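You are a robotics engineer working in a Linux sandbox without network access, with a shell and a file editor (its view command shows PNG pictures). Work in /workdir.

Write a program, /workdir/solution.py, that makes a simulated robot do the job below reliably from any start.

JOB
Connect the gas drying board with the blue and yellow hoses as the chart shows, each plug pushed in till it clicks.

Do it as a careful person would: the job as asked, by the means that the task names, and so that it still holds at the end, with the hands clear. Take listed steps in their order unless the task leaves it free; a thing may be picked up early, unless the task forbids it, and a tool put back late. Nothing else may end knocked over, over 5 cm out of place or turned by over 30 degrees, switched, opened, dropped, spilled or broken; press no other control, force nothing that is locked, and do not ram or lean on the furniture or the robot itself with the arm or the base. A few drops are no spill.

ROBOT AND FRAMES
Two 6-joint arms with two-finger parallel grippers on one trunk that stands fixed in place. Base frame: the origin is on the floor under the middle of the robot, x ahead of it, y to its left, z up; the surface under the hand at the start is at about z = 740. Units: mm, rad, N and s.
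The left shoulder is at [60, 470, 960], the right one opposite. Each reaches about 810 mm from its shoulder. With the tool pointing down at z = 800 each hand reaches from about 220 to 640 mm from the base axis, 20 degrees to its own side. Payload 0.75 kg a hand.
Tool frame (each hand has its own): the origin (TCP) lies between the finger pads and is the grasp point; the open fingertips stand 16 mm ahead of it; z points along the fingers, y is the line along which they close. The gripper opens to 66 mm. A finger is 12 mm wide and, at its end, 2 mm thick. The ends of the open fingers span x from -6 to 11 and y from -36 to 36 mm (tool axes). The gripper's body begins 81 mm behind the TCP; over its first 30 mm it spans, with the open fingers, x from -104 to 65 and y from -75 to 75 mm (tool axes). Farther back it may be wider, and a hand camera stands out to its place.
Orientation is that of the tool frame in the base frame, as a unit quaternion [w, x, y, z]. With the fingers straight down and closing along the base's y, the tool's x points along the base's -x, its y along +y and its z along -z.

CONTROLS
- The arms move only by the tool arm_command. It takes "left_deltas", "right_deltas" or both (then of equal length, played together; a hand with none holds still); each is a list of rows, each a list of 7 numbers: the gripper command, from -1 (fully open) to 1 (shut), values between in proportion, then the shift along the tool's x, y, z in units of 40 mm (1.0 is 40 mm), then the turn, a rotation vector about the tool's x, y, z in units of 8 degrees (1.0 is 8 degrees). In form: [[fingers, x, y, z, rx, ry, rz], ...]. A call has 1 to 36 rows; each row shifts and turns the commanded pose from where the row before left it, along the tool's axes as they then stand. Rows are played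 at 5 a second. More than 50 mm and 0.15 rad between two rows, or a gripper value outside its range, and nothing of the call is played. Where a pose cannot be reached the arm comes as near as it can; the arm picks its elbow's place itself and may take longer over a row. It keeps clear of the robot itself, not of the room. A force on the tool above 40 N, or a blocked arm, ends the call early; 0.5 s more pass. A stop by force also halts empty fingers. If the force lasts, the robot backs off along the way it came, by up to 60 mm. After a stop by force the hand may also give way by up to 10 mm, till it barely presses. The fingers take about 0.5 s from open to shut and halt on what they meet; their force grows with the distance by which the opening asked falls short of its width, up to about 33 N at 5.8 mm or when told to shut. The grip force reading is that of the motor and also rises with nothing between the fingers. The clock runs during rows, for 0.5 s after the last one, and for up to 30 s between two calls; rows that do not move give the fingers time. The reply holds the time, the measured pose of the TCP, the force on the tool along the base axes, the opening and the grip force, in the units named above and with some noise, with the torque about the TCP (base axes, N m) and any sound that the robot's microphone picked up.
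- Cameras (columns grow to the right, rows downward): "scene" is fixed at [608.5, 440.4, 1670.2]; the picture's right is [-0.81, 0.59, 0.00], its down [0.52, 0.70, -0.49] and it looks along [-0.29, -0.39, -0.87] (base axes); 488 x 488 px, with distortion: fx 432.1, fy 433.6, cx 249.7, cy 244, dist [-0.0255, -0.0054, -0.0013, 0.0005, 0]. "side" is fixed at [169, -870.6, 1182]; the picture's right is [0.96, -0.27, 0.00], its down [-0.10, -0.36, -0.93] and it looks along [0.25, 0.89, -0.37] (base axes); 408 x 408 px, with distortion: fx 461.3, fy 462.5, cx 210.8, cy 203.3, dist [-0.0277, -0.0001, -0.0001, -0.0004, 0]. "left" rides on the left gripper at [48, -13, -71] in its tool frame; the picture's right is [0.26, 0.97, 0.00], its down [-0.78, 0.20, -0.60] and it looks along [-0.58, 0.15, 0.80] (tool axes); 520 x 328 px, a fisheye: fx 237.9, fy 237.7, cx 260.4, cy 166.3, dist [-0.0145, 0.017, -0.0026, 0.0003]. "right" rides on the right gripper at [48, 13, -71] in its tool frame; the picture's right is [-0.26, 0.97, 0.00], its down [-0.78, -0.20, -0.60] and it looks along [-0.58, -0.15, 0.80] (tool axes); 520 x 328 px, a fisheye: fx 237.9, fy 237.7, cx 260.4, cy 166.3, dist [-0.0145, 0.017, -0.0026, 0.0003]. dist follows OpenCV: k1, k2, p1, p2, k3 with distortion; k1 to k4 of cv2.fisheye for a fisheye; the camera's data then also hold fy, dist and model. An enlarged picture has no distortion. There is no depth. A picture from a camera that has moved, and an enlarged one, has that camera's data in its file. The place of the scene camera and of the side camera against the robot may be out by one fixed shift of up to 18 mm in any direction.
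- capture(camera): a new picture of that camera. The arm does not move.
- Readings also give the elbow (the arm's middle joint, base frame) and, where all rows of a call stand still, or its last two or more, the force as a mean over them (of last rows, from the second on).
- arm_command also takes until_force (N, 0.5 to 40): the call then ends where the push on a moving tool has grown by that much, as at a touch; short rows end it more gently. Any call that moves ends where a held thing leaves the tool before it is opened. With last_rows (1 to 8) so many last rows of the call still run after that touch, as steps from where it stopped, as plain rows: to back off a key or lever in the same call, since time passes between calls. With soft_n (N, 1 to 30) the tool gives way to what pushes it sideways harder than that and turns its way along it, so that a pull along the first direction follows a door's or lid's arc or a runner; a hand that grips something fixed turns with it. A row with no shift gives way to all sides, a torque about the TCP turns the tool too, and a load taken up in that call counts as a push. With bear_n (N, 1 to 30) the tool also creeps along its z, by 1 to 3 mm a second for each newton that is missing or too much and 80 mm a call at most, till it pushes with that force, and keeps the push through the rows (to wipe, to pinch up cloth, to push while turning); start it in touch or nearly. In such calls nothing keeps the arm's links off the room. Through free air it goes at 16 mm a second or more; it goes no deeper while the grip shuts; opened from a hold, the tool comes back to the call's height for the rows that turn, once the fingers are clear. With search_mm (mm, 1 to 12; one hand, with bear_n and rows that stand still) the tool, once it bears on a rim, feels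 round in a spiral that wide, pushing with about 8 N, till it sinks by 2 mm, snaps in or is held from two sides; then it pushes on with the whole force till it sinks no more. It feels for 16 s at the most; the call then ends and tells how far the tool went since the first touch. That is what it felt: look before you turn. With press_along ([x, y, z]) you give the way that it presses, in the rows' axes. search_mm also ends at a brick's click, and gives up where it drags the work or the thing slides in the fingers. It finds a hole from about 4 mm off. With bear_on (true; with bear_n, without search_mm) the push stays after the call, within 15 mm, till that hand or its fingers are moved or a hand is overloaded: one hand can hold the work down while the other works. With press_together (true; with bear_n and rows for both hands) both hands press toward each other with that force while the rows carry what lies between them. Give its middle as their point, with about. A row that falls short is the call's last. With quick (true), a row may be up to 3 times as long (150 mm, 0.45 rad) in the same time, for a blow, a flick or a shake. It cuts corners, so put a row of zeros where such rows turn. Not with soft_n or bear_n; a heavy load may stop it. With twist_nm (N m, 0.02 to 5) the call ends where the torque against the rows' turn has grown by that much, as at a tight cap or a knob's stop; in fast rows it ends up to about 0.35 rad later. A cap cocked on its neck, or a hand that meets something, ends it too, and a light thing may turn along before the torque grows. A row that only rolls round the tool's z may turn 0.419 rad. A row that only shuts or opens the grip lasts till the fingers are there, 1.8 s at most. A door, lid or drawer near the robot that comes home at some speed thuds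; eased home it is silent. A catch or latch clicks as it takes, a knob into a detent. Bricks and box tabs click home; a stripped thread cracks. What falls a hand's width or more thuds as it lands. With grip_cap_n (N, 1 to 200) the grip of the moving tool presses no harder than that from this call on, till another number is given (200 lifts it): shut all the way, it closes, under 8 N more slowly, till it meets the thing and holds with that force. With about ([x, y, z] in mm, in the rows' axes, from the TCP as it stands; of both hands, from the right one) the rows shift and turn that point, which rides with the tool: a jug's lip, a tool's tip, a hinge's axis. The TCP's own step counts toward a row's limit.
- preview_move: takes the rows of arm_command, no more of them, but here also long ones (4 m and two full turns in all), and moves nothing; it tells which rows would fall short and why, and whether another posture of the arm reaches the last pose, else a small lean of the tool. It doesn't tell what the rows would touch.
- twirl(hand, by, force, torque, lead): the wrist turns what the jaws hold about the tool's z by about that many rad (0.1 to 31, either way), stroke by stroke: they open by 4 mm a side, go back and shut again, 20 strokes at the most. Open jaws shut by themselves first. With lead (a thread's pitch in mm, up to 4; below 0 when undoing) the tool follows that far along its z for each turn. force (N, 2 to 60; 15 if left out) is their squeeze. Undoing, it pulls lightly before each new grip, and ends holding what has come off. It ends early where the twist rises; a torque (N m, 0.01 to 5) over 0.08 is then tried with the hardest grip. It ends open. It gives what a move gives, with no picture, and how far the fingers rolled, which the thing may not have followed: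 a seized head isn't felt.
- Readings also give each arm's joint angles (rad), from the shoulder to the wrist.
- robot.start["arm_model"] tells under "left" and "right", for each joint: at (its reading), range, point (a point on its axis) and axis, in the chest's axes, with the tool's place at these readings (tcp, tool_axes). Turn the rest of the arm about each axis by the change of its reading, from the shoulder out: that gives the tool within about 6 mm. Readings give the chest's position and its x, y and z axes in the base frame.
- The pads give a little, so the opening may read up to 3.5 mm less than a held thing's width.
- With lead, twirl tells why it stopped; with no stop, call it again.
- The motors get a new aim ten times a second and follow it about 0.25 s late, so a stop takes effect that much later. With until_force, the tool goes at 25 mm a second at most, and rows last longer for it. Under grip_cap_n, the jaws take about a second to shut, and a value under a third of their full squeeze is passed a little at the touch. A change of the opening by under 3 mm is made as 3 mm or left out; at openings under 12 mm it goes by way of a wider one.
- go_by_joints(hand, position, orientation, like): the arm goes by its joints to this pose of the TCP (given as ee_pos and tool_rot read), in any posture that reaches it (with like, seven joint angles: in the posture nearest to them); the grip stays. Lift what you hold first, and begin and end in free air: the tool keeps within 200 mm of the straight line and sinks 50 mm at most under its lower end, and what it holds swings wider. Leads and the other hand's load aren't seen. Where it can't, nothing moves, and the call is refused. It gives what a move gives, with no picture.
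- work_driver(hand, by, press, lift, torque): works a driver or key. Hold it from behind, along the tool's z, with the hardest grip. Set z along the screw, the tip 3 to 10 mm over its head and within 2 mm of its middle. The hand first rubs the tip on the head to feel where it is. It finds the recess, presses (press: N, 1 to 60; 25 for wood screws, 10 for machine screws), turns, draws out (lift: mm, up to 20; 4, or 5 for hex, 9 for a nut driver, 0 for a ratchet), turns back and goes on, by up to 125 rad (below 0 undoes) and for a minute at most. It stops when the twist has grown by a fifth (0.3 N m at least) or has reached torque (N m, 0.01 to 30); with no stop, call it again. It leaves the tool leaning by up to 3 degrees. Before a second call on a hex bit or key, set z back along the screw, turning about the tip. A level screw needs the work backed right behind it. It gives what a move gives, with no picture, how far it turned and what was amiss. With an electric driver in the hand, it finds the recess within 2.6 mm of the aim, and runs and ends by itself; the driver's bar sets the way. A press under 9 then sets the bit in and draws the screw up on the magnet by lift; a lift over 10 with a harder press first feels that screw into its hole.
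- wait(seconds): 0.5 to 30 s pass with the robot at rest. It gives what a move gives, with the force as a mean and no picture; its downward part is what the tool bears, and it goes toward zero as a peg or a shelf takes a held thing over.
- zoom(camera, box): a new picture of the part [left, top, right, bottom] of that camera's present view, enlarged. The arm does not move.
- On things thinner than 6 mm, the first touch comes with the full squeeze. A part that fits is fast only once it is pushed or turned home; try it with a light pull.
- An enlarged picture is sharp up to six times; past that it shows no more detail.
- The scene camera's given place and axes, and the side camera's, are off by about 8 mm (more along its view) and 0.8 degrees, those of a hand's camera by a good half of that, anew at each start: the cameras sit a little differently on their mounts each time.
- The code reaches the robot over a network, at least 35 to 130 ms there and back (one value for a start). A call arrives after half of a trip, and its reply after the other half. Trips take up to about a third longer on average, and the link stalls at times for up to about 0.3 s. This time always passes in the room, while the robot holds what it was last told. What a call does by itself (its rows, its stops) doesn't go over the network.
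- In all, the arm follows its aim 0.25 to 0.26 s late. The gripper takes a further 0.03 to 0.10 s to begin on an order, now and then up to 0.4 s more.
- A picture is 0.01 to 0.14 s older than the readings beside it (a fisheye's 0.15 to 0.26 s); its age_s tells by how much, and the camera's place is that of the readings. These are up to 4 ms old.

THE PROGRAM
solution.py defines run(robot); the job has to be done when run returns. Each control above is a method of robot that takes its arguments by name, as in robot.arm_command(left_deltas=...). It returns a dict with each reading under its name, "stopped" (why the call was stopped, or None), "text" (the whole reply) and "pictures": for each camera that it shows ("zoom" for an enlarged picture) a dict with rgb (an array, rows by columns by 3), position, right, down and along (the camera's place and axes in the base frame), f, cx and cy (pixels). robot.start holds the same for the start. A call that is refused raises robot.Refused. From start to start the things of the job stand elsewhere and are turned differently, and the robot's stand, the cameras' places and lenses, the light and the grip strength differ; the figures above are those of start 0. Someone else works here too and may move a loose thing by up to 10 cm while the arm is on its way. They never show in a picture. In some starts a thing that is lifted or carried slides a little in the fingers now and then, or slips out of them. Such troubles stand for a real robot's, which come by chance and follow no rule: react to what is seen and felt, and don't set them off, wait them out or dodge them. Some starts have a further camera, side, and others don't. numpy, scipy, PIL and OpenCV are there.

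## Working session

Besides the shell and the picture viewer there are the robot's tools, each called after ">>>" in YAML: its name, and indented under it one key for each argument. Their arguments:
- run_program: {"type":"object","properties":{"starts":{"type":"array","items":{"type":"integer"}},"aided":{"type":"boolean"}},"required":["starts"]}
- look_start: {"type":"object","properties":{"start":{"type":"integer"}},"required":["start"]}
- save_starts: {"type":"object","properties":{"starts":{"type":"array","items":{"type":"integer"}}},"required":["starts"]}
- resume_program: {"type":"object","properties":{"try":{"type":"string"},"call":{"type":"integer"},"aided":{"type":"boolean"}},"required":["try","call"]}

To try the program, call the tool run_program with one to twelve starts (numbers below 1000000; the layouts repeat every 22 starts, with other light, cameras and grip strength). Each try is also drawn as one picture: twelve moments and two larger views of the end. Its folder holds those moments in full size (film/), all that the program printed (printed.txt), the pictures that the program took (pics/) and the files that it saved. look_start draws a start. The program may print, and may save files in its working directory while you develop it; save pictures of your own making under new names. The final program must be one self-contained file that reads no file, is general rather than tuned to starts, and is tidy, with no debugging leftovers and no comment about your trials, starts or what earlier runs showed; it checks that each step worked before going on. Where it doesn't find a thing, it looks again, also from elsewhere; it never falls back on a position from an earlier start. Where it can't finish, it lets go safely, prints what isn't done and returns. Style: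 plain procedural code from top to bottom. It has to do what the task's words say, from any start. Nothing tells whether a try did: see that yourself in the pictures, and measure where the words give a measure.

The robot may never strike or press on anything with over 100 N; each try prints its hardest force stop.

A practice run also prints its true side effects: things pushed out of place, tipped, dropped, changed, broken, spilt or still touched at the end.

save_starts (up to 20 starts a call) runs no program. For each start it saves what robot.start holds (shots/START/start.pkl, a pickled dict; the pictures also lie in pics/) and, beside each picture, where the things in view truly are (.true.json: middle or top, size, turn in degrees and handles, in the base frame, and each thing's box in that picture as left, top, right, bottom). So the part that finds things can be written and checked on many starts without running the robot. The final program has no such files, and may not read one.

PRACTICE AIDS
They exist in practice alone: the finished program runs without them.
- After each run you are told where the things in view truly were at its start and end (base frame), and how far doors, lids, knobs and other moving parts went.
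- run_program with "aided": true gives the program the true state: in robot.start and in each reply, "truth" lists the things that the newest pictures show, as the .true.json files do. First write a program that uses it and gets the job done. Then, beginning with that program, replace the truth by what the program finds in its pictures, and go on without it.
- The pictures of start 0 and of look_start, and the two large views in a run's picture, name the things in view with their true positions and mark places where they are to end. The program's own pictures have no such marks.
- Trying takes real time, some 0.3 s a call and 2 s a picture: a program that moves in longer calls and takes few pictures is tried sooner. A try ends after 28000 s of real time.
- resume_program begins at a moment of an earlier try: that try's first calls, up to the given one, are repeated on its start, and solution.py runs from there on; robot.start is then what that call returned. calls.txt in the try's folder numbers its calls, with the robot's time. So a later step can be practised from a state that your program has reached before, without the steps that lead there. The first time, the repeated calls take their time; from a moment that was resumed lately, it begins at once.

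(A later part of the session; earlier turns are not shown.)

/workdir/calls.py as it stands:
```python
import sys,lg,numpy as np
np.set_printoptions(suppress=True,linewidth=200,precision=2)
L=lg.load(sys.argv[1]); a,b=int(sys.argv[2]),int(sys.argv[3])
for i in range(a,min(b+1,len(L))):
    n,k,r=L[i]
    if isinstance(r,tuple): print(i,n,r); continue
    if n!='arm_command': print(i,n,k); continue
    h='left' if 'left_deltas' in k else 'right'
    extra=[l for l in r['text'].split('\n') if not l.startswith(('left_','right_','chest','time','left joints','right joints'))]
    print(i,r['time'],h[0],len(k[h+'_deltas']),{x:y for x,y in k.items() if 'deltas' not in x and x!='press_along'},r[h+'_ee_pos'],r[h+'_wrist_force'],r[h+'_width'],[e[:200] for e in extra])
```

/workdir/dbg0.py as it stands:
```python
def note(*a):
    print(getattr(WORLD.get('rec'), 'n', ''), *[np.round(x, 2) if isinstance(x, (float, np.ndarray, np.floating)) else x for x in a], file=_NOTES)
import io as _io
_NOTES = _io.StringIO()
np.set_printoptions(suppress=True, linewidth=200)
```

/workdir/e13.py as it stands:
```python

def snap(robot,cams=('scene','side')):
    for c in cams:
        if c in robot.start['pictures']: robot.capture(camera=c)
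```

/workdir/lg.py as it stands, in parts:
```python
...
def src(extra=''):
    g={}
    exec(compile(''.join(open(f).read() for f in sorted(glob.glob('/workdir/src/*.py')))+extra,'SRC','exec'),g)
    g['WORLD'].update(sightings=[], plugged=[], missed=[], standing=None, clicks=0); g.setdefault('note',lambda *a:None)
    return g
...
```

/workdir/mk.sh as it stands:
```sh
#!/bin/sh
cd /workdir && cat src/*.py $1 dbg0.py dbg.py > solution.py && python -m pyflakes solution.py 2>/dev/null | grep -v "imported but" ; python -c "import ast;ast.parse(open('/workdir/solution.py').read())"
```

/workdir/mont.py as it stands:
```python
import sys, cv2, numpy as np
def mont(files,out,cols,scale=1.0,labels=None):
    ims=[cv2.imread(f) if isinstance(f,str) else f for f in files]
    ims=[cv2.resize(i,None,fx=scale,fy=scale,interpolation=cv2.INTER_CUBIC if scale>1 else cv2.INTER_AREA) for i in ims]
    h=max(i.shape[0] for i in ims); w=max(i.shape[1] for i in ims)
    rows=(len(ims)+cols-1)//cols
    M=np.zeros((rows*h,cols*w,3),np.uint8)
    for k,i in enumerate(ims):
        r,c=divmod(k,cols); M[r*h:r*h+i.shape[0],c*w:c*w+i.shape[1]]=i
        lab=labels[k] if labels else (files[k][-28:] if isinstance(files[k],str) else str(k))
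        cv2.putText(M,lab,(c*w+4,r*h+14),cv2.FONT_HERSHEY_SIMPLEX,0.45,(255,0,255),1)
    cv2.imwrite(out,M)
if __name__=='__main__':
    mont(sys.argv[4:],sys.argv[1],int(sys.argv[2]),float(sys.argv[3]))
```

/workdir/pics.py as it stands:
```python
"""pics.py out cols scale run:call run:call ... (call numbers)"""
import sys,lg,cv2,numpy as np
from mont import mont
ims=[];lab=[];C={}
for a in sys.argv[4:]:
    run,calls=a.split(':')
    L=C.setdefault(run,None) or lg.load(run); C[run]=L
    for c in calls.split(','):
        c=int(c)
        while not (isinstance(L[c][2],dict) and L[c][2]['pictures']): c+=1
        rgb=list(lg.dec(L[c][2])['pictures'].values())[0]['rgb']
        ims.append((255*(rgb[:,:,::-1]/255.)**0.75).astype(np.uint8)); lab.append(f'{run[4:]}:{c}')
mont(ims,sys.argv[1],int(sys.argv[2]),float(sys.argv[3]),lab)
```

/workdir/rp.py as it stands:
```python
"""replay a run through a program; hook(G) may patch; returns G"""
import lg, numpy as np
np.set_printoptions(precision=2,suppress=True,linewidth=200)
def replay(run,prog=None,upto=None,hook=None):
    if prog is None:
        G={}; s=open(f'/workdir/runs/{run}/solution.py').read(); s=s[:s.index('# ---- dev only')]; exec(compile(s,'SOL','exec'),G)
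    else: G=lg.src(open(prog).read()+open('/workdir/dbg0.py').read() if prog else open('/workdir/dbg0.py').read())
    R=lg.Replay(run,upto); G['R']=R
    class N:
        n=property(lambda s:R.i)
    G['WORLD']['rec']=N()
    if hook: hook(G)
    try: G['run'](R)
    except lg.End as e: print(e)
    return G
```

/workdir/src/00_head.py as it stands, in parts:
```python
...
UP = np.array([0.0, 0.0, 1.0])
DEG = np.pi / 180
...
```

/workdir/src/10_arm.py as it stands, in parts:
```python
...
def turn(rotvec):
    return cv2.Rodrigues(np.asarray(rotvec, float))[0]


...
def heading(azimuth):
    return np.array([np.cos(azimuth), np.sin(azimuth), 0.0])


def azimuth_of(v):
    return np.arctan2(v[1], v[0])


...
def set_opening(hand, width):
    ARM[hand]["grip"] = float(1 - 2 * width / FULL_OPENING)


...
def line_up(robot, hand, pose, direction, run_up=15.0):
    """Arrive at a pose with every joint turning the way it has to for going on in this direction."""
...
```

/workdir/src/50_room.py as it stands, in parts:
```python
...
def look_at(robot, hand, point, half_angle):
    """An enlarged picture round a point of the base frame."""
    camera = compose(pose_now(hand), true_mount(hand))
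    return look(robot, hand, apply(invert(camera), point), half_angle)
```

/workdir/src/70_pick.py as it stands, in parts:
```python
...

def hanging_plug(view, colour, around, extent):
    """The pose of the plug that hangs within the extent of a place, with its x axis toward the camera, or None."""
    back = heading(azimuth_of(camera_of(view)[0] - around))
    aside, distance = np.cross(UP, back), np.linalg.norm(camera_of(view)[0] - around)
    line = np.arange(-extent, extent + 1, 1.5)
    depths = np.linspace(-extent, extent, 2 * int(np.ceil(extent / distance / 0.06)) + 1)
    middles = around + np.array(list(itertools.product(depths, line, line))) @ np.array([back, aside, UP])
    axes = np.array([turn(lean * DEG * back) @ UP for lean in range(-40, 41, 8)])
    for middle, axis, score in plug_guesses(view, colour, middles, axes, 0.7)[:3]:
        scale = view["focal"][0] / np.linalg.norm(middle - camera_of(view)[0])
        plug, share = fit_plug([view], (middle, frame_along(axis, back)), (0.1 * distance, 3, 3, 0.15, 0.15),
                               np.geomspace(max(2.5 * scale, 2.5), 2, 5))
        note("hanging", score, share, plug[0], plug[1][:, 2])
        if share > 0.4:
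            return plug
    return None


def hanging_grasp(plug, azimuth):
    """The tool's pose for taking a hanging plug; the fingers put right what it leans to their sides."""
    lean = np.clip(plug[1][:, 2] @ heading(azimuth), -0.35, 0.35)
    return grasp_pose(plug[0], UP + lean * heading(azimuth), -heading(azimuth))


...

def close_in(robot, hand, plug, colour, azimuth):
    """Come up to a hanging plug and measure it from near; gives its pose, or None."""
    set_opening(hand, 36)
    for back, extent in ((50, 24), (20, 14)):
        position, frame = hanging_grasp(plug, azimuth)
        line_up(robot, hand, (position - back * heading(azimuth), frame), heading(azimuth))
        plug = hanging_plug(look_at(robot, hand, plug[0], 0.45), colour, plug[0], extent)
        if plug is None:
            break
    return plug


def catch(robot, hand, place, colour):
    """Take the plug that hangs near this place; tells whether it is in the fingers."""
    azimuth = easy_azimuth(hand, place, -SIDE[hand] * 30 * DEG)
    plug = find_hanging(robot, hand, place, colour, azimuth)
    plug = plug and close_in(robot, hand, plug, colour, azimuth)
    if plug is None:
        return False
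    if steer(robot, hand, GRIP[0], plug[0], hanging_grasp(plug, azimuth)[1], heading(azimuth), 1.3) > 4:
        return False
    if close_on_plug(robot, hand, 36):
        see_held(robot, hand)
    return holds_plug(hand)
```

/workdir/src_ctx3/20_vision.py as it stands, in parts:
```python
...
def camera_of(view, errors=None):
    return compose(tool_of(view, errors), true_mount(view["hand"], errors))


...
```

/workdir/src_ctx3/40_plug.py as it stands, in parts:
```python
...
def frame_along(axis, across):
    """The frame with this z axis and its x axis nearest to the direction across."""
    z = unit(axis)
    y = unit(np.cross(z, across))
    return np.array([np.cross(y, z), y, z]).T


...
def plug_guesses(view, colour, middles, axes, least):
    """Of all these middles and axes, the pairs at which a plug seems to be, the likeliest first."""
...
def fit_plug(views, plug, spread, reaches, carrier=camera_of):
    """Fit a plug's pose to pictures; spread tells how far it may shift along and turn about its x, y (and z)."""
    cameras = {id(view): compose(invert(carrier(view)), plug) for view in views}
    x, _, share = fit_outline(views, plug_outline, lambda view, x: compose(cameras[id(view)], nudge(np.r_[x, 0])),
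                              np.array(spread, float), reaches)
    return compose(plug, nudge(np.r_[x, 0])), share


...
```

```bash
cd /workdir && awk '$1>=113 && $1<=126' runs/025_start7/notes.txt | cut -c1-170; python calls.py 025_start7 114 123 | cut -c1-150; grep -h -A1 "closed" runs/025_start{7,12}/notes.txt | grep held | cut -c1-90 | head -0; python - <<'E'
import re
for run in('025_start7','025_start12'):
    T=open(f'/workdir/runs/{run}/notes.txt').read().split('\n')
    for i,l in enumerate(T):
        if ' closed ' in l and 'hanging' in ' '.join(T[i-3:i]): print(run,[re.sub(r'\s+',' ',x.split('hanging')[1])[:62] for x in T[i-4:i] if 'hanging' in x][-2:],T[i+1][8:60])
E
```

```text
113 held right 0.79 0.48 [-1.59 -0.01 -0.86] [-0.02 -0.   -0.  ]
113 ----- ['CARBON OUT', 'OUTLET CELL'] ['right']
117 hanging 1.25 0.52 [446.21  28.75 967.84] [0.04 0.05 1.  ]
119 hanging 1.13 0.41 [427.11  39.18 972.14] [0.09 0.06 0.99]
121 hanging 1.2 0.78 [402.03  46.15 975.51] [0.04 0.06 1.  ]
122 closed left 12.0
123 held left 0.62 0.38 [ 6.95 -0.95  1.25] [0.01 0.02 0.  ]
123 ----- ['CARBON OUT', 'OUTLET CELL'] ['left', 'right']
126 socket CARBON OUT True
126 held left 0.73 0.56 [ 7.02 -1.23  1.23] [ 0.02  0.04 -0.  ]
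126 tip [-2.35 -2.09 14.87]
114 206.2 r 36 {} [392.7, -118.2, 1166.1] [10.2, 8.7, 5.6] 12.3 []
115 212.4 r 28 {} [355.8, 47.5, 1231.7] [-5.7, -16.2, -11.2] 12.3 []
116 215.6 l 13 {} [271.5, 95.6, 1026.4] [-0.8, 0.3, 3.3] 65.4 []
117 zoom {'camera': 'left', 'box': [106, 0, 367, 234]}
118 219.1 l 13 {} [384.8, 31.7, 977.3] [-4.9, 9.0, 0.7] 35.4 []
119 zoom {'camera': 'left', 'box': [122, 48, 336, 262]}
120 221.5 l 8 {} [397.1, 28.6, 989.0] [-5.6, 8.5, 0.0] 35.4 []
121 zoom {'camera': 'left', 'box': [133, 34, 347, 248]}
122 223.3 l 4 {} [397.7, 27.8, 989.1] [-3.4, 8.8, 0.1] 12.0 []
123 zoom {'camera': 'left', 'box': [136, 31, 350, 245]}
025_start7 [' 1.31 0.83 [406.21 76.48 971.98] [0.02 0.05 1. ]', ' 1.31 0.81 [406.18 75.91 972.26] [0.02 0.06 1. ]'] right 0.85 0.53 [-0.68 -0.01  0.75] [ 0.01 -0.02  0.
025_start7 [' 1.13 0.41 [427.11 39.18 972.14] [0.09 0.06 0.99]', ' 1.2 0.78 [402.03 46.15 975.51] [0.04 0.06 1. ]']  left 0.62 0.38 [ 6.95 -0.95  1.25] [0.01 0.02 0.  ]
025_start7 [' 1.31 0.79 [ 400.58 90.65 1029.38] [ 0.01 -0.07 1. ]', ' 1.3 0.83 [ 400.71 90.83 1029.52] [ 0.01 -0.07 1. ]']  right 0.75 0.53 [0.58 0.09 0.47] [0.02 0.   0.  ]
025_start7 [' 1.31 0.77 [402.47 73.47 972.03] [0.03 0.04 1. ]', ' 1.31 0.81 [402.22 73.36 972.19] [0.03 0.04 1. ]']  right 0.76 0.51 [ 0.52  0.07 -0.99] [-0.02 -0.01 -0
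025_start7 [' 1.31 0.81 [400.21 86.64 977.52] [ 0.04 -0.02 1. ]', ' 1.31 0.78 [400.04 86.45 977.26] [ 0.04 -0.02 1. ]']  right 0.84 0.51 [-0.48  0.04 -0.14] [-0.02 -0.01 -0
025_start12 [' 1.3 0.79 [442.82 -18.25 973.3 ] [0.05 0.06 1. ]', ' 1.31 0.84 [442.65 -18.16 972.79] [0.04 0.06 1. ]'] right 0.77 0.53 [ 1.77 -0.36 -0.15] [ 0.   -0.01  0.
025_start12 [' 1.31 0.7 [ 444.96 -34.53 1019.74] [-0.05 -0.01 1. ]', ' 1.31 0.77 [ 444.31 -34.12 1019.64] [-0.06 -0.01 1. ]']  left 0.79 0.58 [-0.32 -0.03  0.3 ] [-0.01 -0.    0.
025_start12 [' 1.23 0.75 [439.27 -7.59 976.06] [ 0.07 -0.02 1. ]', ' 1.31 0.77 [439.11 -7.71 976.09] [ 0.07 -0.02 1. ]']  right 0.77 0.5 [-0.65 -0.35 -0.08] [-0.01 -0.   -0.
025_start12 [' 1.31 0.75 [440.09 -3.5 973.63] [ 0.06 -0.05 1. ]', ' 1.31 0.82 [440.2 -3.65 973.56] [ 0.06 -0.05 1. ]']  right 0.77 0.58 [-1.11 -0.29  0.37] [ 0.   -0.01 -0
025_start12 [' 1.31 0.8 [442.58 -12.56 968.34] [0.05 0.04 1. ]', ' 1.31 0.79 [442.5 -12.53 968.4 ] [0.05 0.04 1. ]']  right 0.74 0.52 [-0.46 -0.29  0.72] [ 0.01 -0.01 -0
025_start12 [' 1.31 0.68 [443.4 -18.55 966.9 ] [ 0.04 -0.06 1. ]', ' 1.31 0.73 [442.5 -18.84 967.29] [ 0.04 -0.06 1. ]']  left 0.78 0.57 [-0.    0.13 -0.56] [-0.01 -0.   -0.
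025_start12 [' 1.3 0.69 [442.26 -35.19 972.62] [0.05 0.01 1. ]', ' 1.31 0.75 [442.36 -35.24 972.88] [0.06 0. 1. ]']  left 0.76 0.52 [ 1.3   0.15 -1.77] [ 0.01 -0.01  0.
```

```bash
cd /workdir && python - <<'E'
s=open('src/70_pick.py').read()
a=s.index('def hanging_plug'); b=s.index('def hanging_grasp')
s=s[:a]+'''def hanging_plug(view, colour, around, extent):
    """The pose of the plug that hangs within the extent of a place, with its x axis toward the camera, or None."""
    eye = camera_of(view)[0]
    back, distance = heading(azimuth_of(eye - around)), np.linalg.norm(eye - around)
    line = np.arange(-extent, extent + 1, 1.5)
    depths = np.linspace(-extent, extent, 2 * int(np.ceil(extent / distance / 0.1)) + 1)
    middles = around + np.array(list(itertools.product(depths, line, line))) @ np.array([back, np.cross(UP, back), UP])
    axes = np.array([turn(lean * DEG * back) @ UP for lean in range(-40, 41, 8)])
    for middle, axis, score in plug_guesses(view, colour, middles, axes, 0.7)[:3]:
        reaches = np.geomspace(max(2.5 * view["focal"][0] / np.linalg.norm(middle - eye), 2.5), 2, 5)
        fits = [fit_plug([view], (eye + scale * (middle - eye), frame_along(axis, back)),
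                         (0.06 * distance, 3, 3, 0.15, 0.15), reaches) for scale in (0.76, 0.84, 0.92, 1, 1.1)]
        plug, share = max(fits, key=lambda fit: fit[1])
        note("hanging", score, share, plug[0], plug[1][:, 2], np.array([fit[1] for fit in fits]))
        if share > 0.45:
            return plug
    return None


'''+s[b:]
a=s.index('def close_in'); b=s.index('def catch')
s=s[:a]+'''def close_in(robot, hand, plug, colour, azimuth):
    """Come up to a hanging plug until two looks at it agree; gives its pose, or None."""
    set_opening(hand, 36)
    for back, extent in ((50, 24), (20, 14), (20, 14), (20, 14)):
        position, frame = hanging_grasp(plug, azimuth)
        line_up(robot, hand, (position - back * heading(azimuth), frame), heading(azimuth))
        last, plug = plug, hanging_plug(look_at(robot, hand, plug[0], 0.45), colour, plug[0], extent)
        if plug is None or (back < 30 and np.linalg.norm(plug[0] - last[0]) < 5):
            return plug
    return None


'''+s[b:]
open('src/70_pick.py','w').write(s)
E
cat > t24.py <<'E'
"""re-run hanging_plug of src on the logged calls of runs"""
import rp, lg, sys, time, numpy as np
for run in sys.argv[1:]:
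    def hook(G):
        old=G['hanging_plug']; src=open('/workdir/src/70_pick.py').read()
        exec(src[src.index('def hanging_plug'):src.index('def hanging_grasp')].replace('def hanging_plug','def new_hanging'),G)
        def f(view,colour,around,extent):
            nt=G['note']; G['note']=lambda *a: out.append(a); out=[]
            t=time.time(); n=G['new_hanging'](view,colour,around,extent); t=time.time()-t
            G['note']=nt; o=old(view,colour,around,extent)
            print(G['R'].i,colour,extent,None if o is None else o[0],None if n is None else n[0],out[-1][-1] if out else None,round(t,1))
            return o
        G['hanging_plug']=f
    rp.replay(run,hook=hook)
E
time python t24.py 025_start7 021_start0
```

```text
48 blue 75 [408.91  80.   970.47] [406.86  78.84 970.98] [0.3  0.33 0.6  0.65 0.64] 0.1
50 blue 24 [406.21  76.48 971.98] [406.17  76.46 971.98] [0.36 0.34 0.83 0.83 0.83] 0.1
52 blue 14 [406.18  75.91 972.26] [406.13  75.88 972.26] [0.35 0.82 0.81 0.81 0.81] 0.1
117 yellow 75 [446.21  28.75 967.84] [402.26  46.32 975.04] [0.63 0.71 0.68 0.49 0.3 ] 0.1
119 yellow 24 [427.11  39.18 972.14] [402.23  45.98 975.65] [0.83 0.83 0.83 0.4  0.37] 0.1
121 yellow 14 [402.03  46.15 975.51] [401.99  46.16 975.52] [0.46 0.78 0.78 0.78 0.28] 0.1
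188 yellow 75 [ 403.15   92.52 1028.72] [ 402.78   92.26 1028.71] [0.53 0.62 0.67 0.65 0.37] 0.1
190 yellow 24 [ 400.58   90.65 1029.38] [ 400.39   90.56 1029.39] [0.79 0.79 0.79 0.79 0.78] 0.1
192 yellow 14 [ 400.71   90.83 1029.52] [ 400.68   90.81 1029.52] [0.21 0.81 0.83 0.83 0.82] 0.1
311 blue 75 [403.75  73.96 971.42] [409.47  77.02 970.26] [0.46 0.62 0.61 0.62 0.62] 0.2
313 blue 24 [402.47  73.47 972.03] [402.48  73.47 972.03] [0.62 0.76 0.77 0.77 0.77] 0.1
315 blue 14 [402.22  73.36 972.19] [402.15  73.33 972.19] [0.32 0.81 0.81 0.81 0.8 ] 0.1
379 blue 75 [402.5   88.53 977.38] [400.11  86.97 977.9 ] [0.35 0.57 0.68 0.66 0.65] 0.2
381 blue 24 [400.21  86.64 977.52] [400.02  86.55 977.54] [0.82 0.82 0.81 0.82 0.5 ] 0.1
383 blue 14 [400.04  86.45 977.26] [400.09  86.47 977.26] [0.57 0.78 0.77 0.78 0.78] 0.1
Not done: the blue hose from AIR A to METER IN.
46 blue 75 [442.74   7.64 960.71] [438.87   6.37 961.47] [0.39 0.63 0.65 0.65 0.39] 0.1
48 blue 22 [436.14   3.8  962.21] [435.98   3.76 962.24] [0.75 0.75 0.75 0.75 0.69] 0.1
50 blue 12 None None [0.11 0.13 0.18 0.13 0.17] 0.1
catch failed
real	0m34.477s
user	0m35.689s
sys	0m1.371s
```

```bash
cd /workdir && python pics.py v/m.png 3 0.8 021_start0:46,48,50; tail -4 runs/021_start0/notes.txt; python calls.py 021_start0 45 50
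```

```text
46 hanging 1.27 0.66 [442.74   7.64 960.71] [0.06 0.06 1.  ]
48 hanging 1.31 0.75 [436.14   3.8  962.21] [0.01 0.05 1.  ]
50 hanging 1.27 0.31 [448.34   5.6  963.66] [-0.09  0.13  0.99]
50 hanging 0.74 0.16 [451.88   3.59 948.81] [-0.16  0.67  0.73]
45 79.7 r 14 {} [291.9, -43.4, 985.4] [-3.2, -9.0, 0.5] 66.0 []
46 zoom {'camera': 'right', 'box': [146, 0, 408, 226]}
47 82.6 r 11 {} [387.3, -5.8, 971.8] [-3.7, -5.9, -0.7] 36.0 []
48 zoom {'camera': 'right', 'box': [166, 40, 380, 254]}
49 84.9 r 8 {} [407.2, -0.7, 970.9] [-6.2, -11.4, -0.3] 36.0 []
50 zoom {'camera': 'right', 'box': [162, 34, 376, 248]}
```

View /workdir/v/m.png

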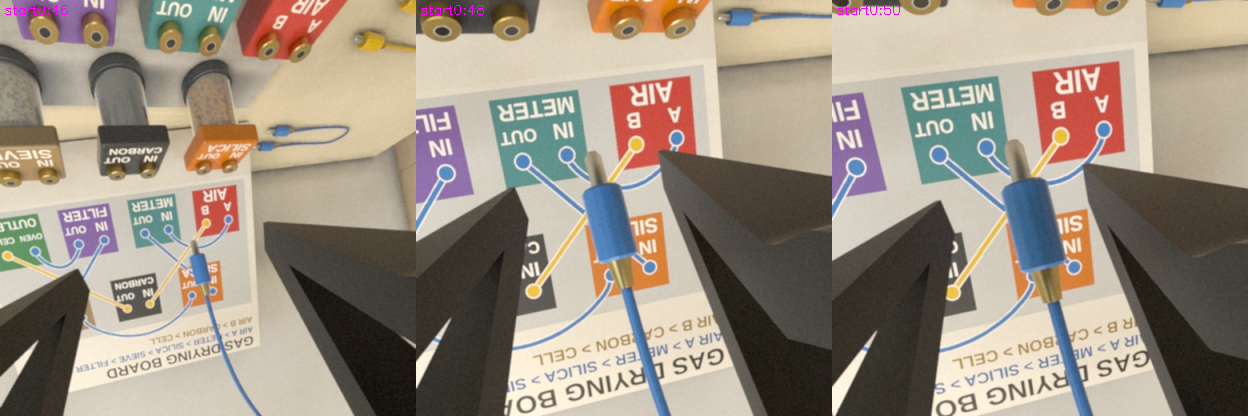

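```bash
cd /workdir && python - <<'E'
s=open('src/70_pick.py').read()
a=s.index('    for middle, axis, score in plug_guesses(view, colour, middles, axes, 0.7)[:3]:'); b=s.index('def hanging_grasp')
s=s[:a]+'''    guesses = plug_guesses(view, colour, middles, axes, 0.7)[:3]
    starts = [(around, UP)] + [(middle, lean) for middle, axis, _ in guesses for lean in (axis, UP)]
    reaches = np.geomspace(max(2.5 * view["focal"][0] / distance, 2.5), 2, 5)
    fits = [fit_plug([view], (eye + scale * (middle - eye), frame_along(axis, back)),
                     (0.06 * distance, 3, 3, 0.15, 0.15), reaches)
            for middle, axis in starts for scale in (0.76, 0.84, 0.92, 1, 1.1)]
    plug, share = max(fits, key=lambda fit: fit[1])
    note("hanging", len(guesses), share, plug[0], plug[1][:, 2], np.array([fit[1] for fit in fits]).reshape(-1, 5).max(axis=1))
    return plug if guesses and share > 0.45 else None


'''+s[b:]
open('src/70_pick.py','w').write(s)
E
python t24.py 021_start0 021_start18 025_start12 2>&1 | cut -c1-150
```

```text
46 blue 75 [442.74   7.64 960.71] [439.02   6.42 961.43] [0.27 0.65 0.65] 0.2
48 blue 22 [436.14   3.8  962.21] [436.15   3.81 962.21] [0.76 0.75 0.75] 0.1
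50 blue 12 None [436.5    4.2  962.82] [0.79 0.43 0.79 0.18 0.23] 0.2
catch failed
45 blue 75 [391.26  -2.7  956.01] [390.42  -2.99 956.17] [0.29 0.65 0.65 0.26 0.27] 0.2
47 blue 22 [388.14  -4.27 956.24] [387.98  -4.32 956.27] [0.71 0.72 0.72] 0.1
49 blue 12 [387.99  -4.31 955.98] [387.77  -4.38 956.02] [0.76 0.75 0.75] 0.1
115 yellow 75 [393.37 -37.11 971.71] [398.21 -39.18 971.2 ] [0.34 0.62 0.62 0.26 0.23] 0.2
117 yellow 22 [388.   -33.89 971.42] [388.06 -33.91 971.42] [0.75 0.75 0.75 0.19 0.26] 0.2
119 yellow 12 [387.76 -33.78 971.3 ] [387.53 -33.72 971.34] [0.79 0.8  0.8  0.2  0.27] 0.2
182 blue 75 [420.8  -44.01 963.04] [416.51 -42.2  963.53] [0.24 0.68 0.68 0.43 0.43] 0.3
184 blue 22 [397.47 -25.78 959.91] [397.34 -25.75 959.94] [0.26 0.8  0.8 ] 0.1
186 blue 12 [396.53 -25.4  959.64] [396.49 -25.38 959.65] [0.79 0.79 0.8 ] 0.1
280 blue 75 [392.99   4.63 956.76] [394.13   5.04 956.58] [0.24 0.65 0.65 0.61 0.61 0.31 0.38] 0.4
282 blue 22 [389.4    3.01 956.75] [389.57   3.05 956.72] [0.7 0.7 0.7] 0.1
284 blue 12 [389.91   2.79 956.68] [389.86   2.78 956.69] [0.75 0.75 0.75] 0.1
Traceback (most recent call last):
  File "/workdir/t24.py", line 14, in <module>
    rp.replay(run,hook=hook)
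    ~~~~~~~~~^^^^^^^^^^^^^^^
  File "/workdir/rp.py", line 13, in replay
    try: G['run'](R)
         ~~~~~~~~^^^
  File "SOL", line 1238, in run
  File "SOL", line 290, in go
  File "SOL", line 187, in read_angles
TypeError: unsupported operand type(s) for +: 'NoneType' and 'NoneType'
```

```bash
cd /workdir && ./mk.sh e13.py
```

```text
(no output)
```

>>> run_program:
  starts: [7,19,1,2,20,17]

```text
start 7: the program ran to its end; ended at 1057 s after 586 calls; force stops 0; side effects: none; picture: runs/026_start7/film.png
truly, at the start (base frame, mm): blue gas hose middle [307.0, 450.0, 743.0]; blue hose plug middle [254.0, 365.0, 747.0], turned -16.0 degrees; blue hose plug middle [293.0, 354.0, 747.0], turned -19.0 degrees; blue gas hose middle [332.0, -249.0, 745.0]; blue hose plug middle [276.0, -165.0, 747.0], turned 22.0 degrees; blue hose plug middle [312.0, -157.0, 747.0], turned 24.0 degrees; blue gas hose middle [469.0, 487.0, 743.0]; blue hose plug middle [444.0, 392.0, 747.0], turned 172.0 degrees; blue hose plug middle [484.0, 390.0, 747.0], turned 1.0 degrees; blue gas hose middle [475.0, -238.0, 743.0]; blue hose plug middle [439.0, -147.0, 747.0], turned 13.0 degrees; blue hose plug middle [478.0, -140.0, 747.0], turned -173.0 degrees; blue gas hose middle [615.0, 493.0, 743.0]; blue hose plug middle [590.0, 397.0, 747.0], turned 172.0 degrees; blue hose plug middle [630.0, 395.0, 747.0], turned 2.0 degrees; yellow gas hose middle [410.0, 489.0, 745.0]
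truly, at the end (base frame, mm): blue gas hose middle [432.0, 246.0, 850.0]; blue hose plug middle [395.0, 281.0, 801.0], turned -10.0 degrees; blue hose plug middle [392.0, 191.0, 800.0], turned 180.0 degrees; blue gas hose middle [421.0, 32.0, 875.0]; blue hose plug middle [387.0, 67.0, 800.0], turned 8.0 degrees; blue hose plug middle [384.0, 11.0, 800.0], turned 164.0 degrees; blue gas hose middle [509.0, 135.0, 873.0]; blue hose plug middle [483.0, 208.0, 855.0], turned 171.0 degrees; blue hose plug middle [476.0, 42.0, 855.0], turned -2.0 degrees; blue gas hose middle [469.0, 74.0, 871.0]; blue hose plug middle [388.0, 101.0, 800.0], turned 160.0 degrees; blue hose plug middle [474.0, 8.0, 855.0], turned 2.0 degrees; blue gas hose middle [450.0, 231.0, 837.0]; blue hose plug middle [484.0, 242.0, 855.0], turned -179.0 degrees; blue hose plug middle [391.0, 157.0, 800.0], turned 31.0 degrees; yellow gas hose middle [467.0, 193.0, 828.0]

start 19: the program ran to its end; ended at 1053 s after 601 calls; force stops 1, the hardest at 40 N; side effects: none; picture: runs/026_start19/film.png
truly, at the start (base frame, mm): blue gas hose middle [384.0, 444.0, 743.0]; blue hose plug middle [371.0, 347.0, 747.0], turned 180.0 degrees; blue hose plug middle [411.0, 349.0, 747.0], turned 9.0 degrees; blue gas hose middle [383.0, -258.0, 743.0]; blue hose plug middle [354.0, -164.0, 747.0], turned 8.0 degrees; blue hose plug middle [394.0, -161.0, 747.0], turned -178.0 degrees; blue gas hose middle [525.0, 464.0, 745.0]; blue hose plug middle [538.0, 364.0, 747.0], turned 15.0 degrees; blue hose plug middle [567.0, 379.0, 747.0], turned 14.0 degrees; blue gas hose middle [529.0, -279.0, 743.0]; blue hose plug middle [538.0, -181.0, 747.0], turned -13.0 degrees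; blue hose plug middle [576.0, -192.0, 747.0], turned 160.0 degrees; blue gas hose middle [603.0, 455.0, 743.0]; blue hose plug middle [627.0, 359.0, 747.0], turned -158.0 degrees; blue hose plug middle [662.0, 377.0, 747.0], turned 28.0 degrees; yellow gas hose middle [484.0, 441.0, 743.0]
truly, at the end (base frame, mm): blue gas hose middle [595.0, 114.0, 896.0]; blue hose plug middle [564.0, 19.0, 855.0], turned 36.0 degrees; blue hose plug middle [540.0, 183.0, 855.0], turned -177.0 degrees; blue gas hose middle [547.0, 50.0, 885.0]; blue hose plug middle [467.0, 60.0, 800.0], turned 173.0 degrees; blue hose plug middle [569.0, -15.0, 855.0], turned 14.0 degrees; blue gas hose middle [513.0, 197.0, 843.0]; blue hose plug middle [535.0, 217.0, 855.0], turned -176.0 degrees; blue hose plug middle [459.0, 116.0, 800.0], turned 14.0 degrees; blue gas hose middle [521.0, -25.0, 848.0]; blue hose plug middle [479.0, -28.0, 800.0], turned 8.0 degrees; blue hose plug middle [472.0, 27.0, 800.0], turned -159.0 degrees; blue gas hose middle [487.0, 205.0, 849.0]; blue hose plug middle [454.0, 150.0, 800.0], turned -170.0 degrees; blue hose plug middle [441.0, 238.0, 800.0], turned -19.0 degrees; yellow gas hose middle [509.0, 129.0, 851.0]

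start 1: the program ran to its end; ended at 956 s after 517 calls; force stops 0; side effects: none; picture: runs/026_start1/film.png
truly, at the start (base frame, mm): blue gas hose middle [424.0, 346.0, 743.0]; blue hose plug middle [374.0, 263.0, 747.0], turned 159.0 degrees; blue hose plug middle [411.0, 248.0, 747.0], turned 158.0 degrees; blue gas hose middle [424.0, -373.0, 743.0]; blue hose plug middle [382.0, -285.0, 747.0], turned 17.0 degrees; blue hose plug middle [421.0, -275.0, 747.0], turned -169.0 degrees; blue gas hose middle [576.0, 363.0, 743.0]; blue hose plug middle [554.0, 267.0, 747.0], turned 174.0 degrees; blue hose plug middle [594.0, 266.0, 747.0], turned 3.0 degrees; blue gas hose middle [547.0, -356.0, 743.0]; blue hose plug middle [536.0, -258.0, 747.0], turned -2.0 degrees; blue hose plug middle [576.0, -262.0, 747.0], turned 172.0 degrees; blue gas hose middle [696.0, 290.0, 743.0]; blue hose plug middle [650.0, 203.0, 747.0], turned 159.0 degrees; blue hose plug middle [689.0, 192.0, 747.0], turned -11.0 degrees; yellow gas hose middle [495.0, 366.0, 743.0]
truly, at the end (base frame, mm): blue gas hose middle [594.0, -11.0, 900.0]; blue hose plug middle [540.0, -95.0, 855.0], turned 12.0 degrees; blue hose plug middle [559.0, 70.0, 855.0], turned 170.0 degrees; blue gas hose middle [530.0, -63.0, 887.0]; blue hose plug middle [457.0, -30.0, 800.0], turned 155.0 degrees; blue hose plug middle [535.0, -129.0, 855.0], turned -5.0 degrees; blue gas hose middle [532.0, 90.0, 841.0]; blue hose plug middle [562.0, 104.0, 855.0], turned 176.0 degrees; blue hose plug middle [463.0, 26.0, 800.0], turned -6.0 degrees; blue gas hose middle [487.0, -127.0, 849.0]; blue hose plug middle [446.0, -120.0, 800.0], turned -8.0 degrees; blue hose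 plug middle [452.0, -64.0, 800.0], turned 174.0 degrees; blue gas hose middle [510.0, 132.0, 843.0]; blue hose plug middle [477.0, 149.0, 801.0], turned -168.0 degrees; blue hose plug middle [467.0, 60.0, 800.0], turned -4.0 degrees; yellow gas hose middle [549.0, 87.0, 870.0]

start 2: the program ran to its end; ended at 1023 s after 566 calls; force stops 0; side effects: none; picture: runs/026_start2/film.png
truly, at the start (base frame, mm): blue gas hose middle [329.0, 407.0, 743.0]; blue hose plug middle [329.0, 309.0, 747.0], turned -173.0 degrees; blue hose plug middle [368.0, 317.0, 747.0], turned 16.0 degrees; blue gas hose middle [383.0, -316.0, 743.0]; blue hose plug middle [335.0, -230.0, 747.0], turned 21.0 degrees; blue hose plug middle [373.0, -218.0, 747.0], turned -165.0 degrees; blue gas hose middle [481.0, 388.0, 743.0]; blue hose plug middle [495.0, 290.0, 747.0], turned -165.0 degrees; blue hose plug middle [530.0, 305.0, 747.0], turned 20.0 degrees; blue gas hose middle [600.0, -342.0, 743.0]; blue hose plug middle [569.0, -249.0, 747.0], turned 10.0 degrees; blue hose plug middle [609.0, -244.0, 747.0], turned -177.0 degrees; blue gas hose middle [625.0, 392.0, 743.0]; blue hose plug middle [633.0, 294.0, 747.0], turned -168.0 degrees; blue hose plug middle [671.0, 306.0, 747.0], turned 21.0 degrees; yellow gas hose middle [416.0, 396.0, 747.0]
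truly, at the end (base frame, mm): blue gas hose middle [532.0, 80.0, 873.0]; blue hose plug middle [447.0, 62.0, 800.0], turned 2.0 degrees; blue hose plug middle [543.0, 145.0, 855.0], turned -179.0 degrees; blue gas hose middle [524.0, -23.0, 871.0]; blue hose plug middle [444.0, 6.0, 800.0], turned 160.0 degrees; blue hose plug middle [527.0, -89.0, 855.0], turned -4.0 degrees; blue gas hose middle [565.0, 37.0, 871.0]; blue hose plug middle [541.0, 111.0, 855.0], turned 168.0 degrees; blue hose plug middle [530.0, -54.0, 855.0], turned -15.0 degrees; blue gas hose middle [475.0, -94.0, 850.0]; blue hose plug middle [437.0, -83.0, 800.0], turned -5.0 degrees; blue hose plug middle [441.0, -28.0, 800.0], turned -168.0 degrees; blue gas hose middle [489.0, 171.0, 842.0]; blue hose plug middle [455.0, 186.0, 800.0], turned 178.0 degrees; blue hose plug middle [450.0, 96.0, 800.0], turned 1.0 degrees; yellow gas hose middle [530.0, 126.0, 867.0]

start 20: the program ran to its end; ended at 897 s after 504 calls; force stops 0; side effects: none; picture: runs/026_start20/film.png
truly, at the start (base frame, mm): blue gas hose middle [343.0, 377.0, 743.0]; blue hose plug middle [321.0, 281.0, 747.0], turned 174.0 degrees; blue hose plug middle [361.0, 280.0, 747.0], turned 3.0 degrees; blue gas hose middle [373.0, -305.0, 743.0]; blue hose plug middle [327.0, -218.0, 747.0], turned 19.0 degrees; blue hose plug middle [365.0, -207.0, 747.0], turned -167.0 degrees; blue gas hose middle [494.0, 392.0, 743.0]; blue hose plug middle [486.0, 294.0, 747.0], turned -178.0 degrees; blue hose plug middle [526.0, 298.0, 747.0], turned 11.0 degrees; blue gas hose middle [545.0, -301.0, 743.0]; blue hose plug middle [500.0, -213.0, 747.0], turned 18.0 degrees; blue hose plug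 middle [539.0, -202.0, 747.0], turned -168.0 degrees; blue gas hose middle [684.0, 379.0, 743.0]; blue hose plug middle [650.0, 287.0, 747.0], turned 167.0 degrees; blue hose plug middle [689.0, 281.0, 747.0], turned -4.0 degrees; yellow gas hose middle [410.0, 390.0, 743.0]
truly, at the end (base frame, mm): blue gas hose middle [487.0, 92.0, 872.0]; blue hose plug middle [411.0, 54.0, 800.0], turned 29.0 degrees; blue hose plug middle [482.0, 159.0, 855.0], turned -172.0 degrees; blue gas hose middle [473.0, -55.0, 874.0]; blue hose plug middle [428.0, -34.0, 800.0], turned 163.0 degrees; blue hose plug middle [438.0, -89.0, 800.0], turned 11.0 degrees; blue gas hose middle [531.0, 59.0, 870.0]; blue hose plug middle [488.0, 125.0, 855.0], turned -175.0 degrees; blue hose plug middle [520.0, -37.0, 855.0], turned -3.0 degrees; blue gas hose middle [491.0, -38.0, 864.0]; blue hose plug middle [527.0, -71.0, 855.0], turned 8.0 degrees; blue hose plug middle [421.0, -1.0, 800.0], turned -157.0 degrees; blue gas hose middle [425.0, 164.0, 826.0]; blue hose plug middle [387.0, 176.0, 800.0], turned -154.0 degrees; blue hose plug middle [404.0, 88.0, 800.0], turned 8.0 degrees; yellow gas hose middle [473.0, 121.0, 871.0]

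start 17: the program ran to its end; ended at 1089 s after 625 calls; force stops 1, the hardest at 40 N; side effects: none; picture: runs/026_start17/film.png
truly, at the start (base frame, mm): blue gas hose middle [448.0, 497.0, 745.0]; blue hose plug middle [438.0, 399.0, 747.0], turned -174.0 degrees; blue hose plug middle [479.0, 404.0, 747.0], turned -171.0 degrees; blue gas hose middle [374.0, -267.0, 743.0]; blue hose plug middle [348.0, -173.0, 747.0], turned 5.0 degrees; blue hose plug middle [388.0, -169.0, 747.0], turned 6.0 degrees; blue gas hose middle [561.0, 437.0, 743.0]; blue hose plug middle [549.0, 339.0, 747.0], turned -180.0 degrees; blue hose plug middle [589.0, 343.0, 747.0], turned 10.0 degrees; blue gas hose middle [588.0, -270.0, 743.0]; blue hose plug middle [587.0, -172.0, 747.0], turned -8.0 degrees; blue hose plug middle [627.0, -180.0, 747.0], turned 165.0 degrees; blue gas hose middle [688.0, 443.0, 743.0]; blue hose plug middle [659.0, 349.0, 747.0], turned 170.0 degrees; blue hose plug middle [699.0, 345.0, 747.0], turned -1.0 degrees; yellow gas hose middle [475.0, 413.0, 743.0]
truly, at the end (base frame, mm): blue gas hose middle [565.0, 63.0, 863.0]; blue hose plug middle [570.0, 137.0, 855.0], turned 156.0 degrees; blue hose plug middle [524.0, -23.0, 855.0], turned 10.0 degrees; blue gas hose middle [518.0, -6.0, 880.0]; blue hose plug middle [453.0, 54.0, 800.0], turned 119.0 degrees; blue hose plug middle [515.0, -56.0, 855.0], turned 38.0 degrees; blue gas hose middle [545.0, 167.0, 849.0]; blue hose plug middle [579.0, 169.0, 855.0], turned 179.0 degrees; blue hose plug middle [469.0, 108.0, 800.0], turned 3.0 degrees; blue gas hose middle [466.0, -48.0, 842.0]; blue hose plug middle [428.0, -32.0, 800.0], turned -31.0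 degrees; blue hose plug middle [444.0, 22.0, 800.0], turned 172.0 degrees; blue gas hose middle [527.0, 183.0, 847.0]; blue hose plug middle [478.0, 141.0, 800.0], turned -170.0 degrees; blue hose plug middle [502.0, 228.0, 800.0], turned 4.0 degrees; yellow gas hose middle [538.0, 106.0, 858.0]
```

```bash
cd /workdir && ls && ls runs | tail -30 && wc -l src/*.py e13.py dbg0.py dbg.py && cat mk.sh mkr.sh sm.py
```

```text
a1.py
calls.py
dbg.py
dbg0.py
dev.py
e1.py
e10.py
e11.py
e12.py
e13.py
e2.py
e3.py
e4.py
e5.py
e6.py
e7.py
e8.py
e9.py
geo.py
kin.py
lg.py
mk.sh
mkr.sh
mont.py
p1.py
pics
pics.py
rp.py
runs
shots
sm.py
solution.py
src
src_ctx3
start0
t1.py
t10.py
t11.py
t12.py
t13.py
t14.py
t15.py
t16.py
t17.py
t18.py
t19.py
t2.py
t20.py
t21.py
t22.py
t22b.py
t23.py
t24.py
t3.py
t4.py
t5.py
t6.py
t7.py
t8.py
t9.py
v
014_start9
015_start12
015_start16
015_start17
015_start18
015_start19
015_start6
015_start7
015_start9
016_start0
016_start9
017_start0
017_start12
018_start0
019_start0
020_start0
021_start0
021_start12
021_start18
022_start18
023_start18
024_start12
025_start12
025_start7
026_start1
026_start17
026_start19
026_start2
026_start20
026_start7
   25 src/00_head.py
  361 src/10_arm.py
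  224 src/20_vision.py
  107 src/30_board.py
   71 src/35_calib.py
   84 src/40_plug.py
   88 src/50_room.py
   57 src/60_survey.py
  190 src/70_pick.py
  140 src/80_insert.py
  194 src/90_job.py
    4 e13.py
    5 dbg0.py
   35 dbg.py
 1585 total
#!/bin/sh
cd /workdir && cat src/*.py $1 dbg0.py dbg.py > solution.py && python -m pyflakes solution.py 2>/dev/null | grep -v "imported but" ; python -c "import ast;ast.parse(open('/workdir/solution.py').read())"
#!/bin/sh
# mkr.sh run call patch.py : the run's own code + patch, resumed
cd /workdir && python - "$@" <<'PY'
import sys
run,call,patch=sys.argv[1:4]
s=open(f'runs/{run}/solution.py').read(); s=s[:s.index('# ---- dev only')]
open('solution.py','w').write(s+f"\nRESUME=('{run}',{call})\n"+open(patch).read()+open('dbg.py').read())
PY
"""sm.py run... : short summary of notes"""
import sys,re
for run in sys.argv[1:]:
    T=open(f'/workdir/runs/{run}/notes.txt').read().split('\n'); print('##',run,open(f'/workdir/runs/{run}/printed.txt').read()[-300:].strip())
    line='';last=None
    for l in T:
        w=l.split()
        if len(w)<2: continue
        if w[1]=='=====': print(line); line=f'{w[0]} '+re.sub(r"[\[\]',]",'',' '.join(w[3:]))+': '
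        elif w[1]=='-----': line+=f' |{w[0]}'+''.join(h[0] for h in('left','right') if h in l)
        elif w[1]=='bear':
            last=l
            if w[-1]!='0': line+=f' click{w[2]}'
            elif w[2]=='36': line+=' NOCLICK'
        elif w[1] in('STOPPED','refused','adrift'): line+=' <<'+l[:200]+'>>'
        elif w[1]=='fresh': line+=' f'
        elif w[1]=='spare': line+=' spare'
        elif w[1]=='closed' and not 11<float(w[3])<14: line+=' closed'+w[3]
        elif w[1]=='held':
            v=[float(x) for x in re.findall(r'-?\d+\.?\d*',l.split(w[2],1)[1])]
            if v[0]<0.36: line+=f' UNSEEN@{w[0]}'
            elif abs(v[4])>2.5 or abs(v[6])>0.12 or abs(v[2])>4.5: line+=f' slid@{w[0]}({v[2]},{v[4]},{v[6]})'
        elif w[1]=='socket' and w[-1]=='False': line+=f' noboard@{w[0]}'
    print(line)
```

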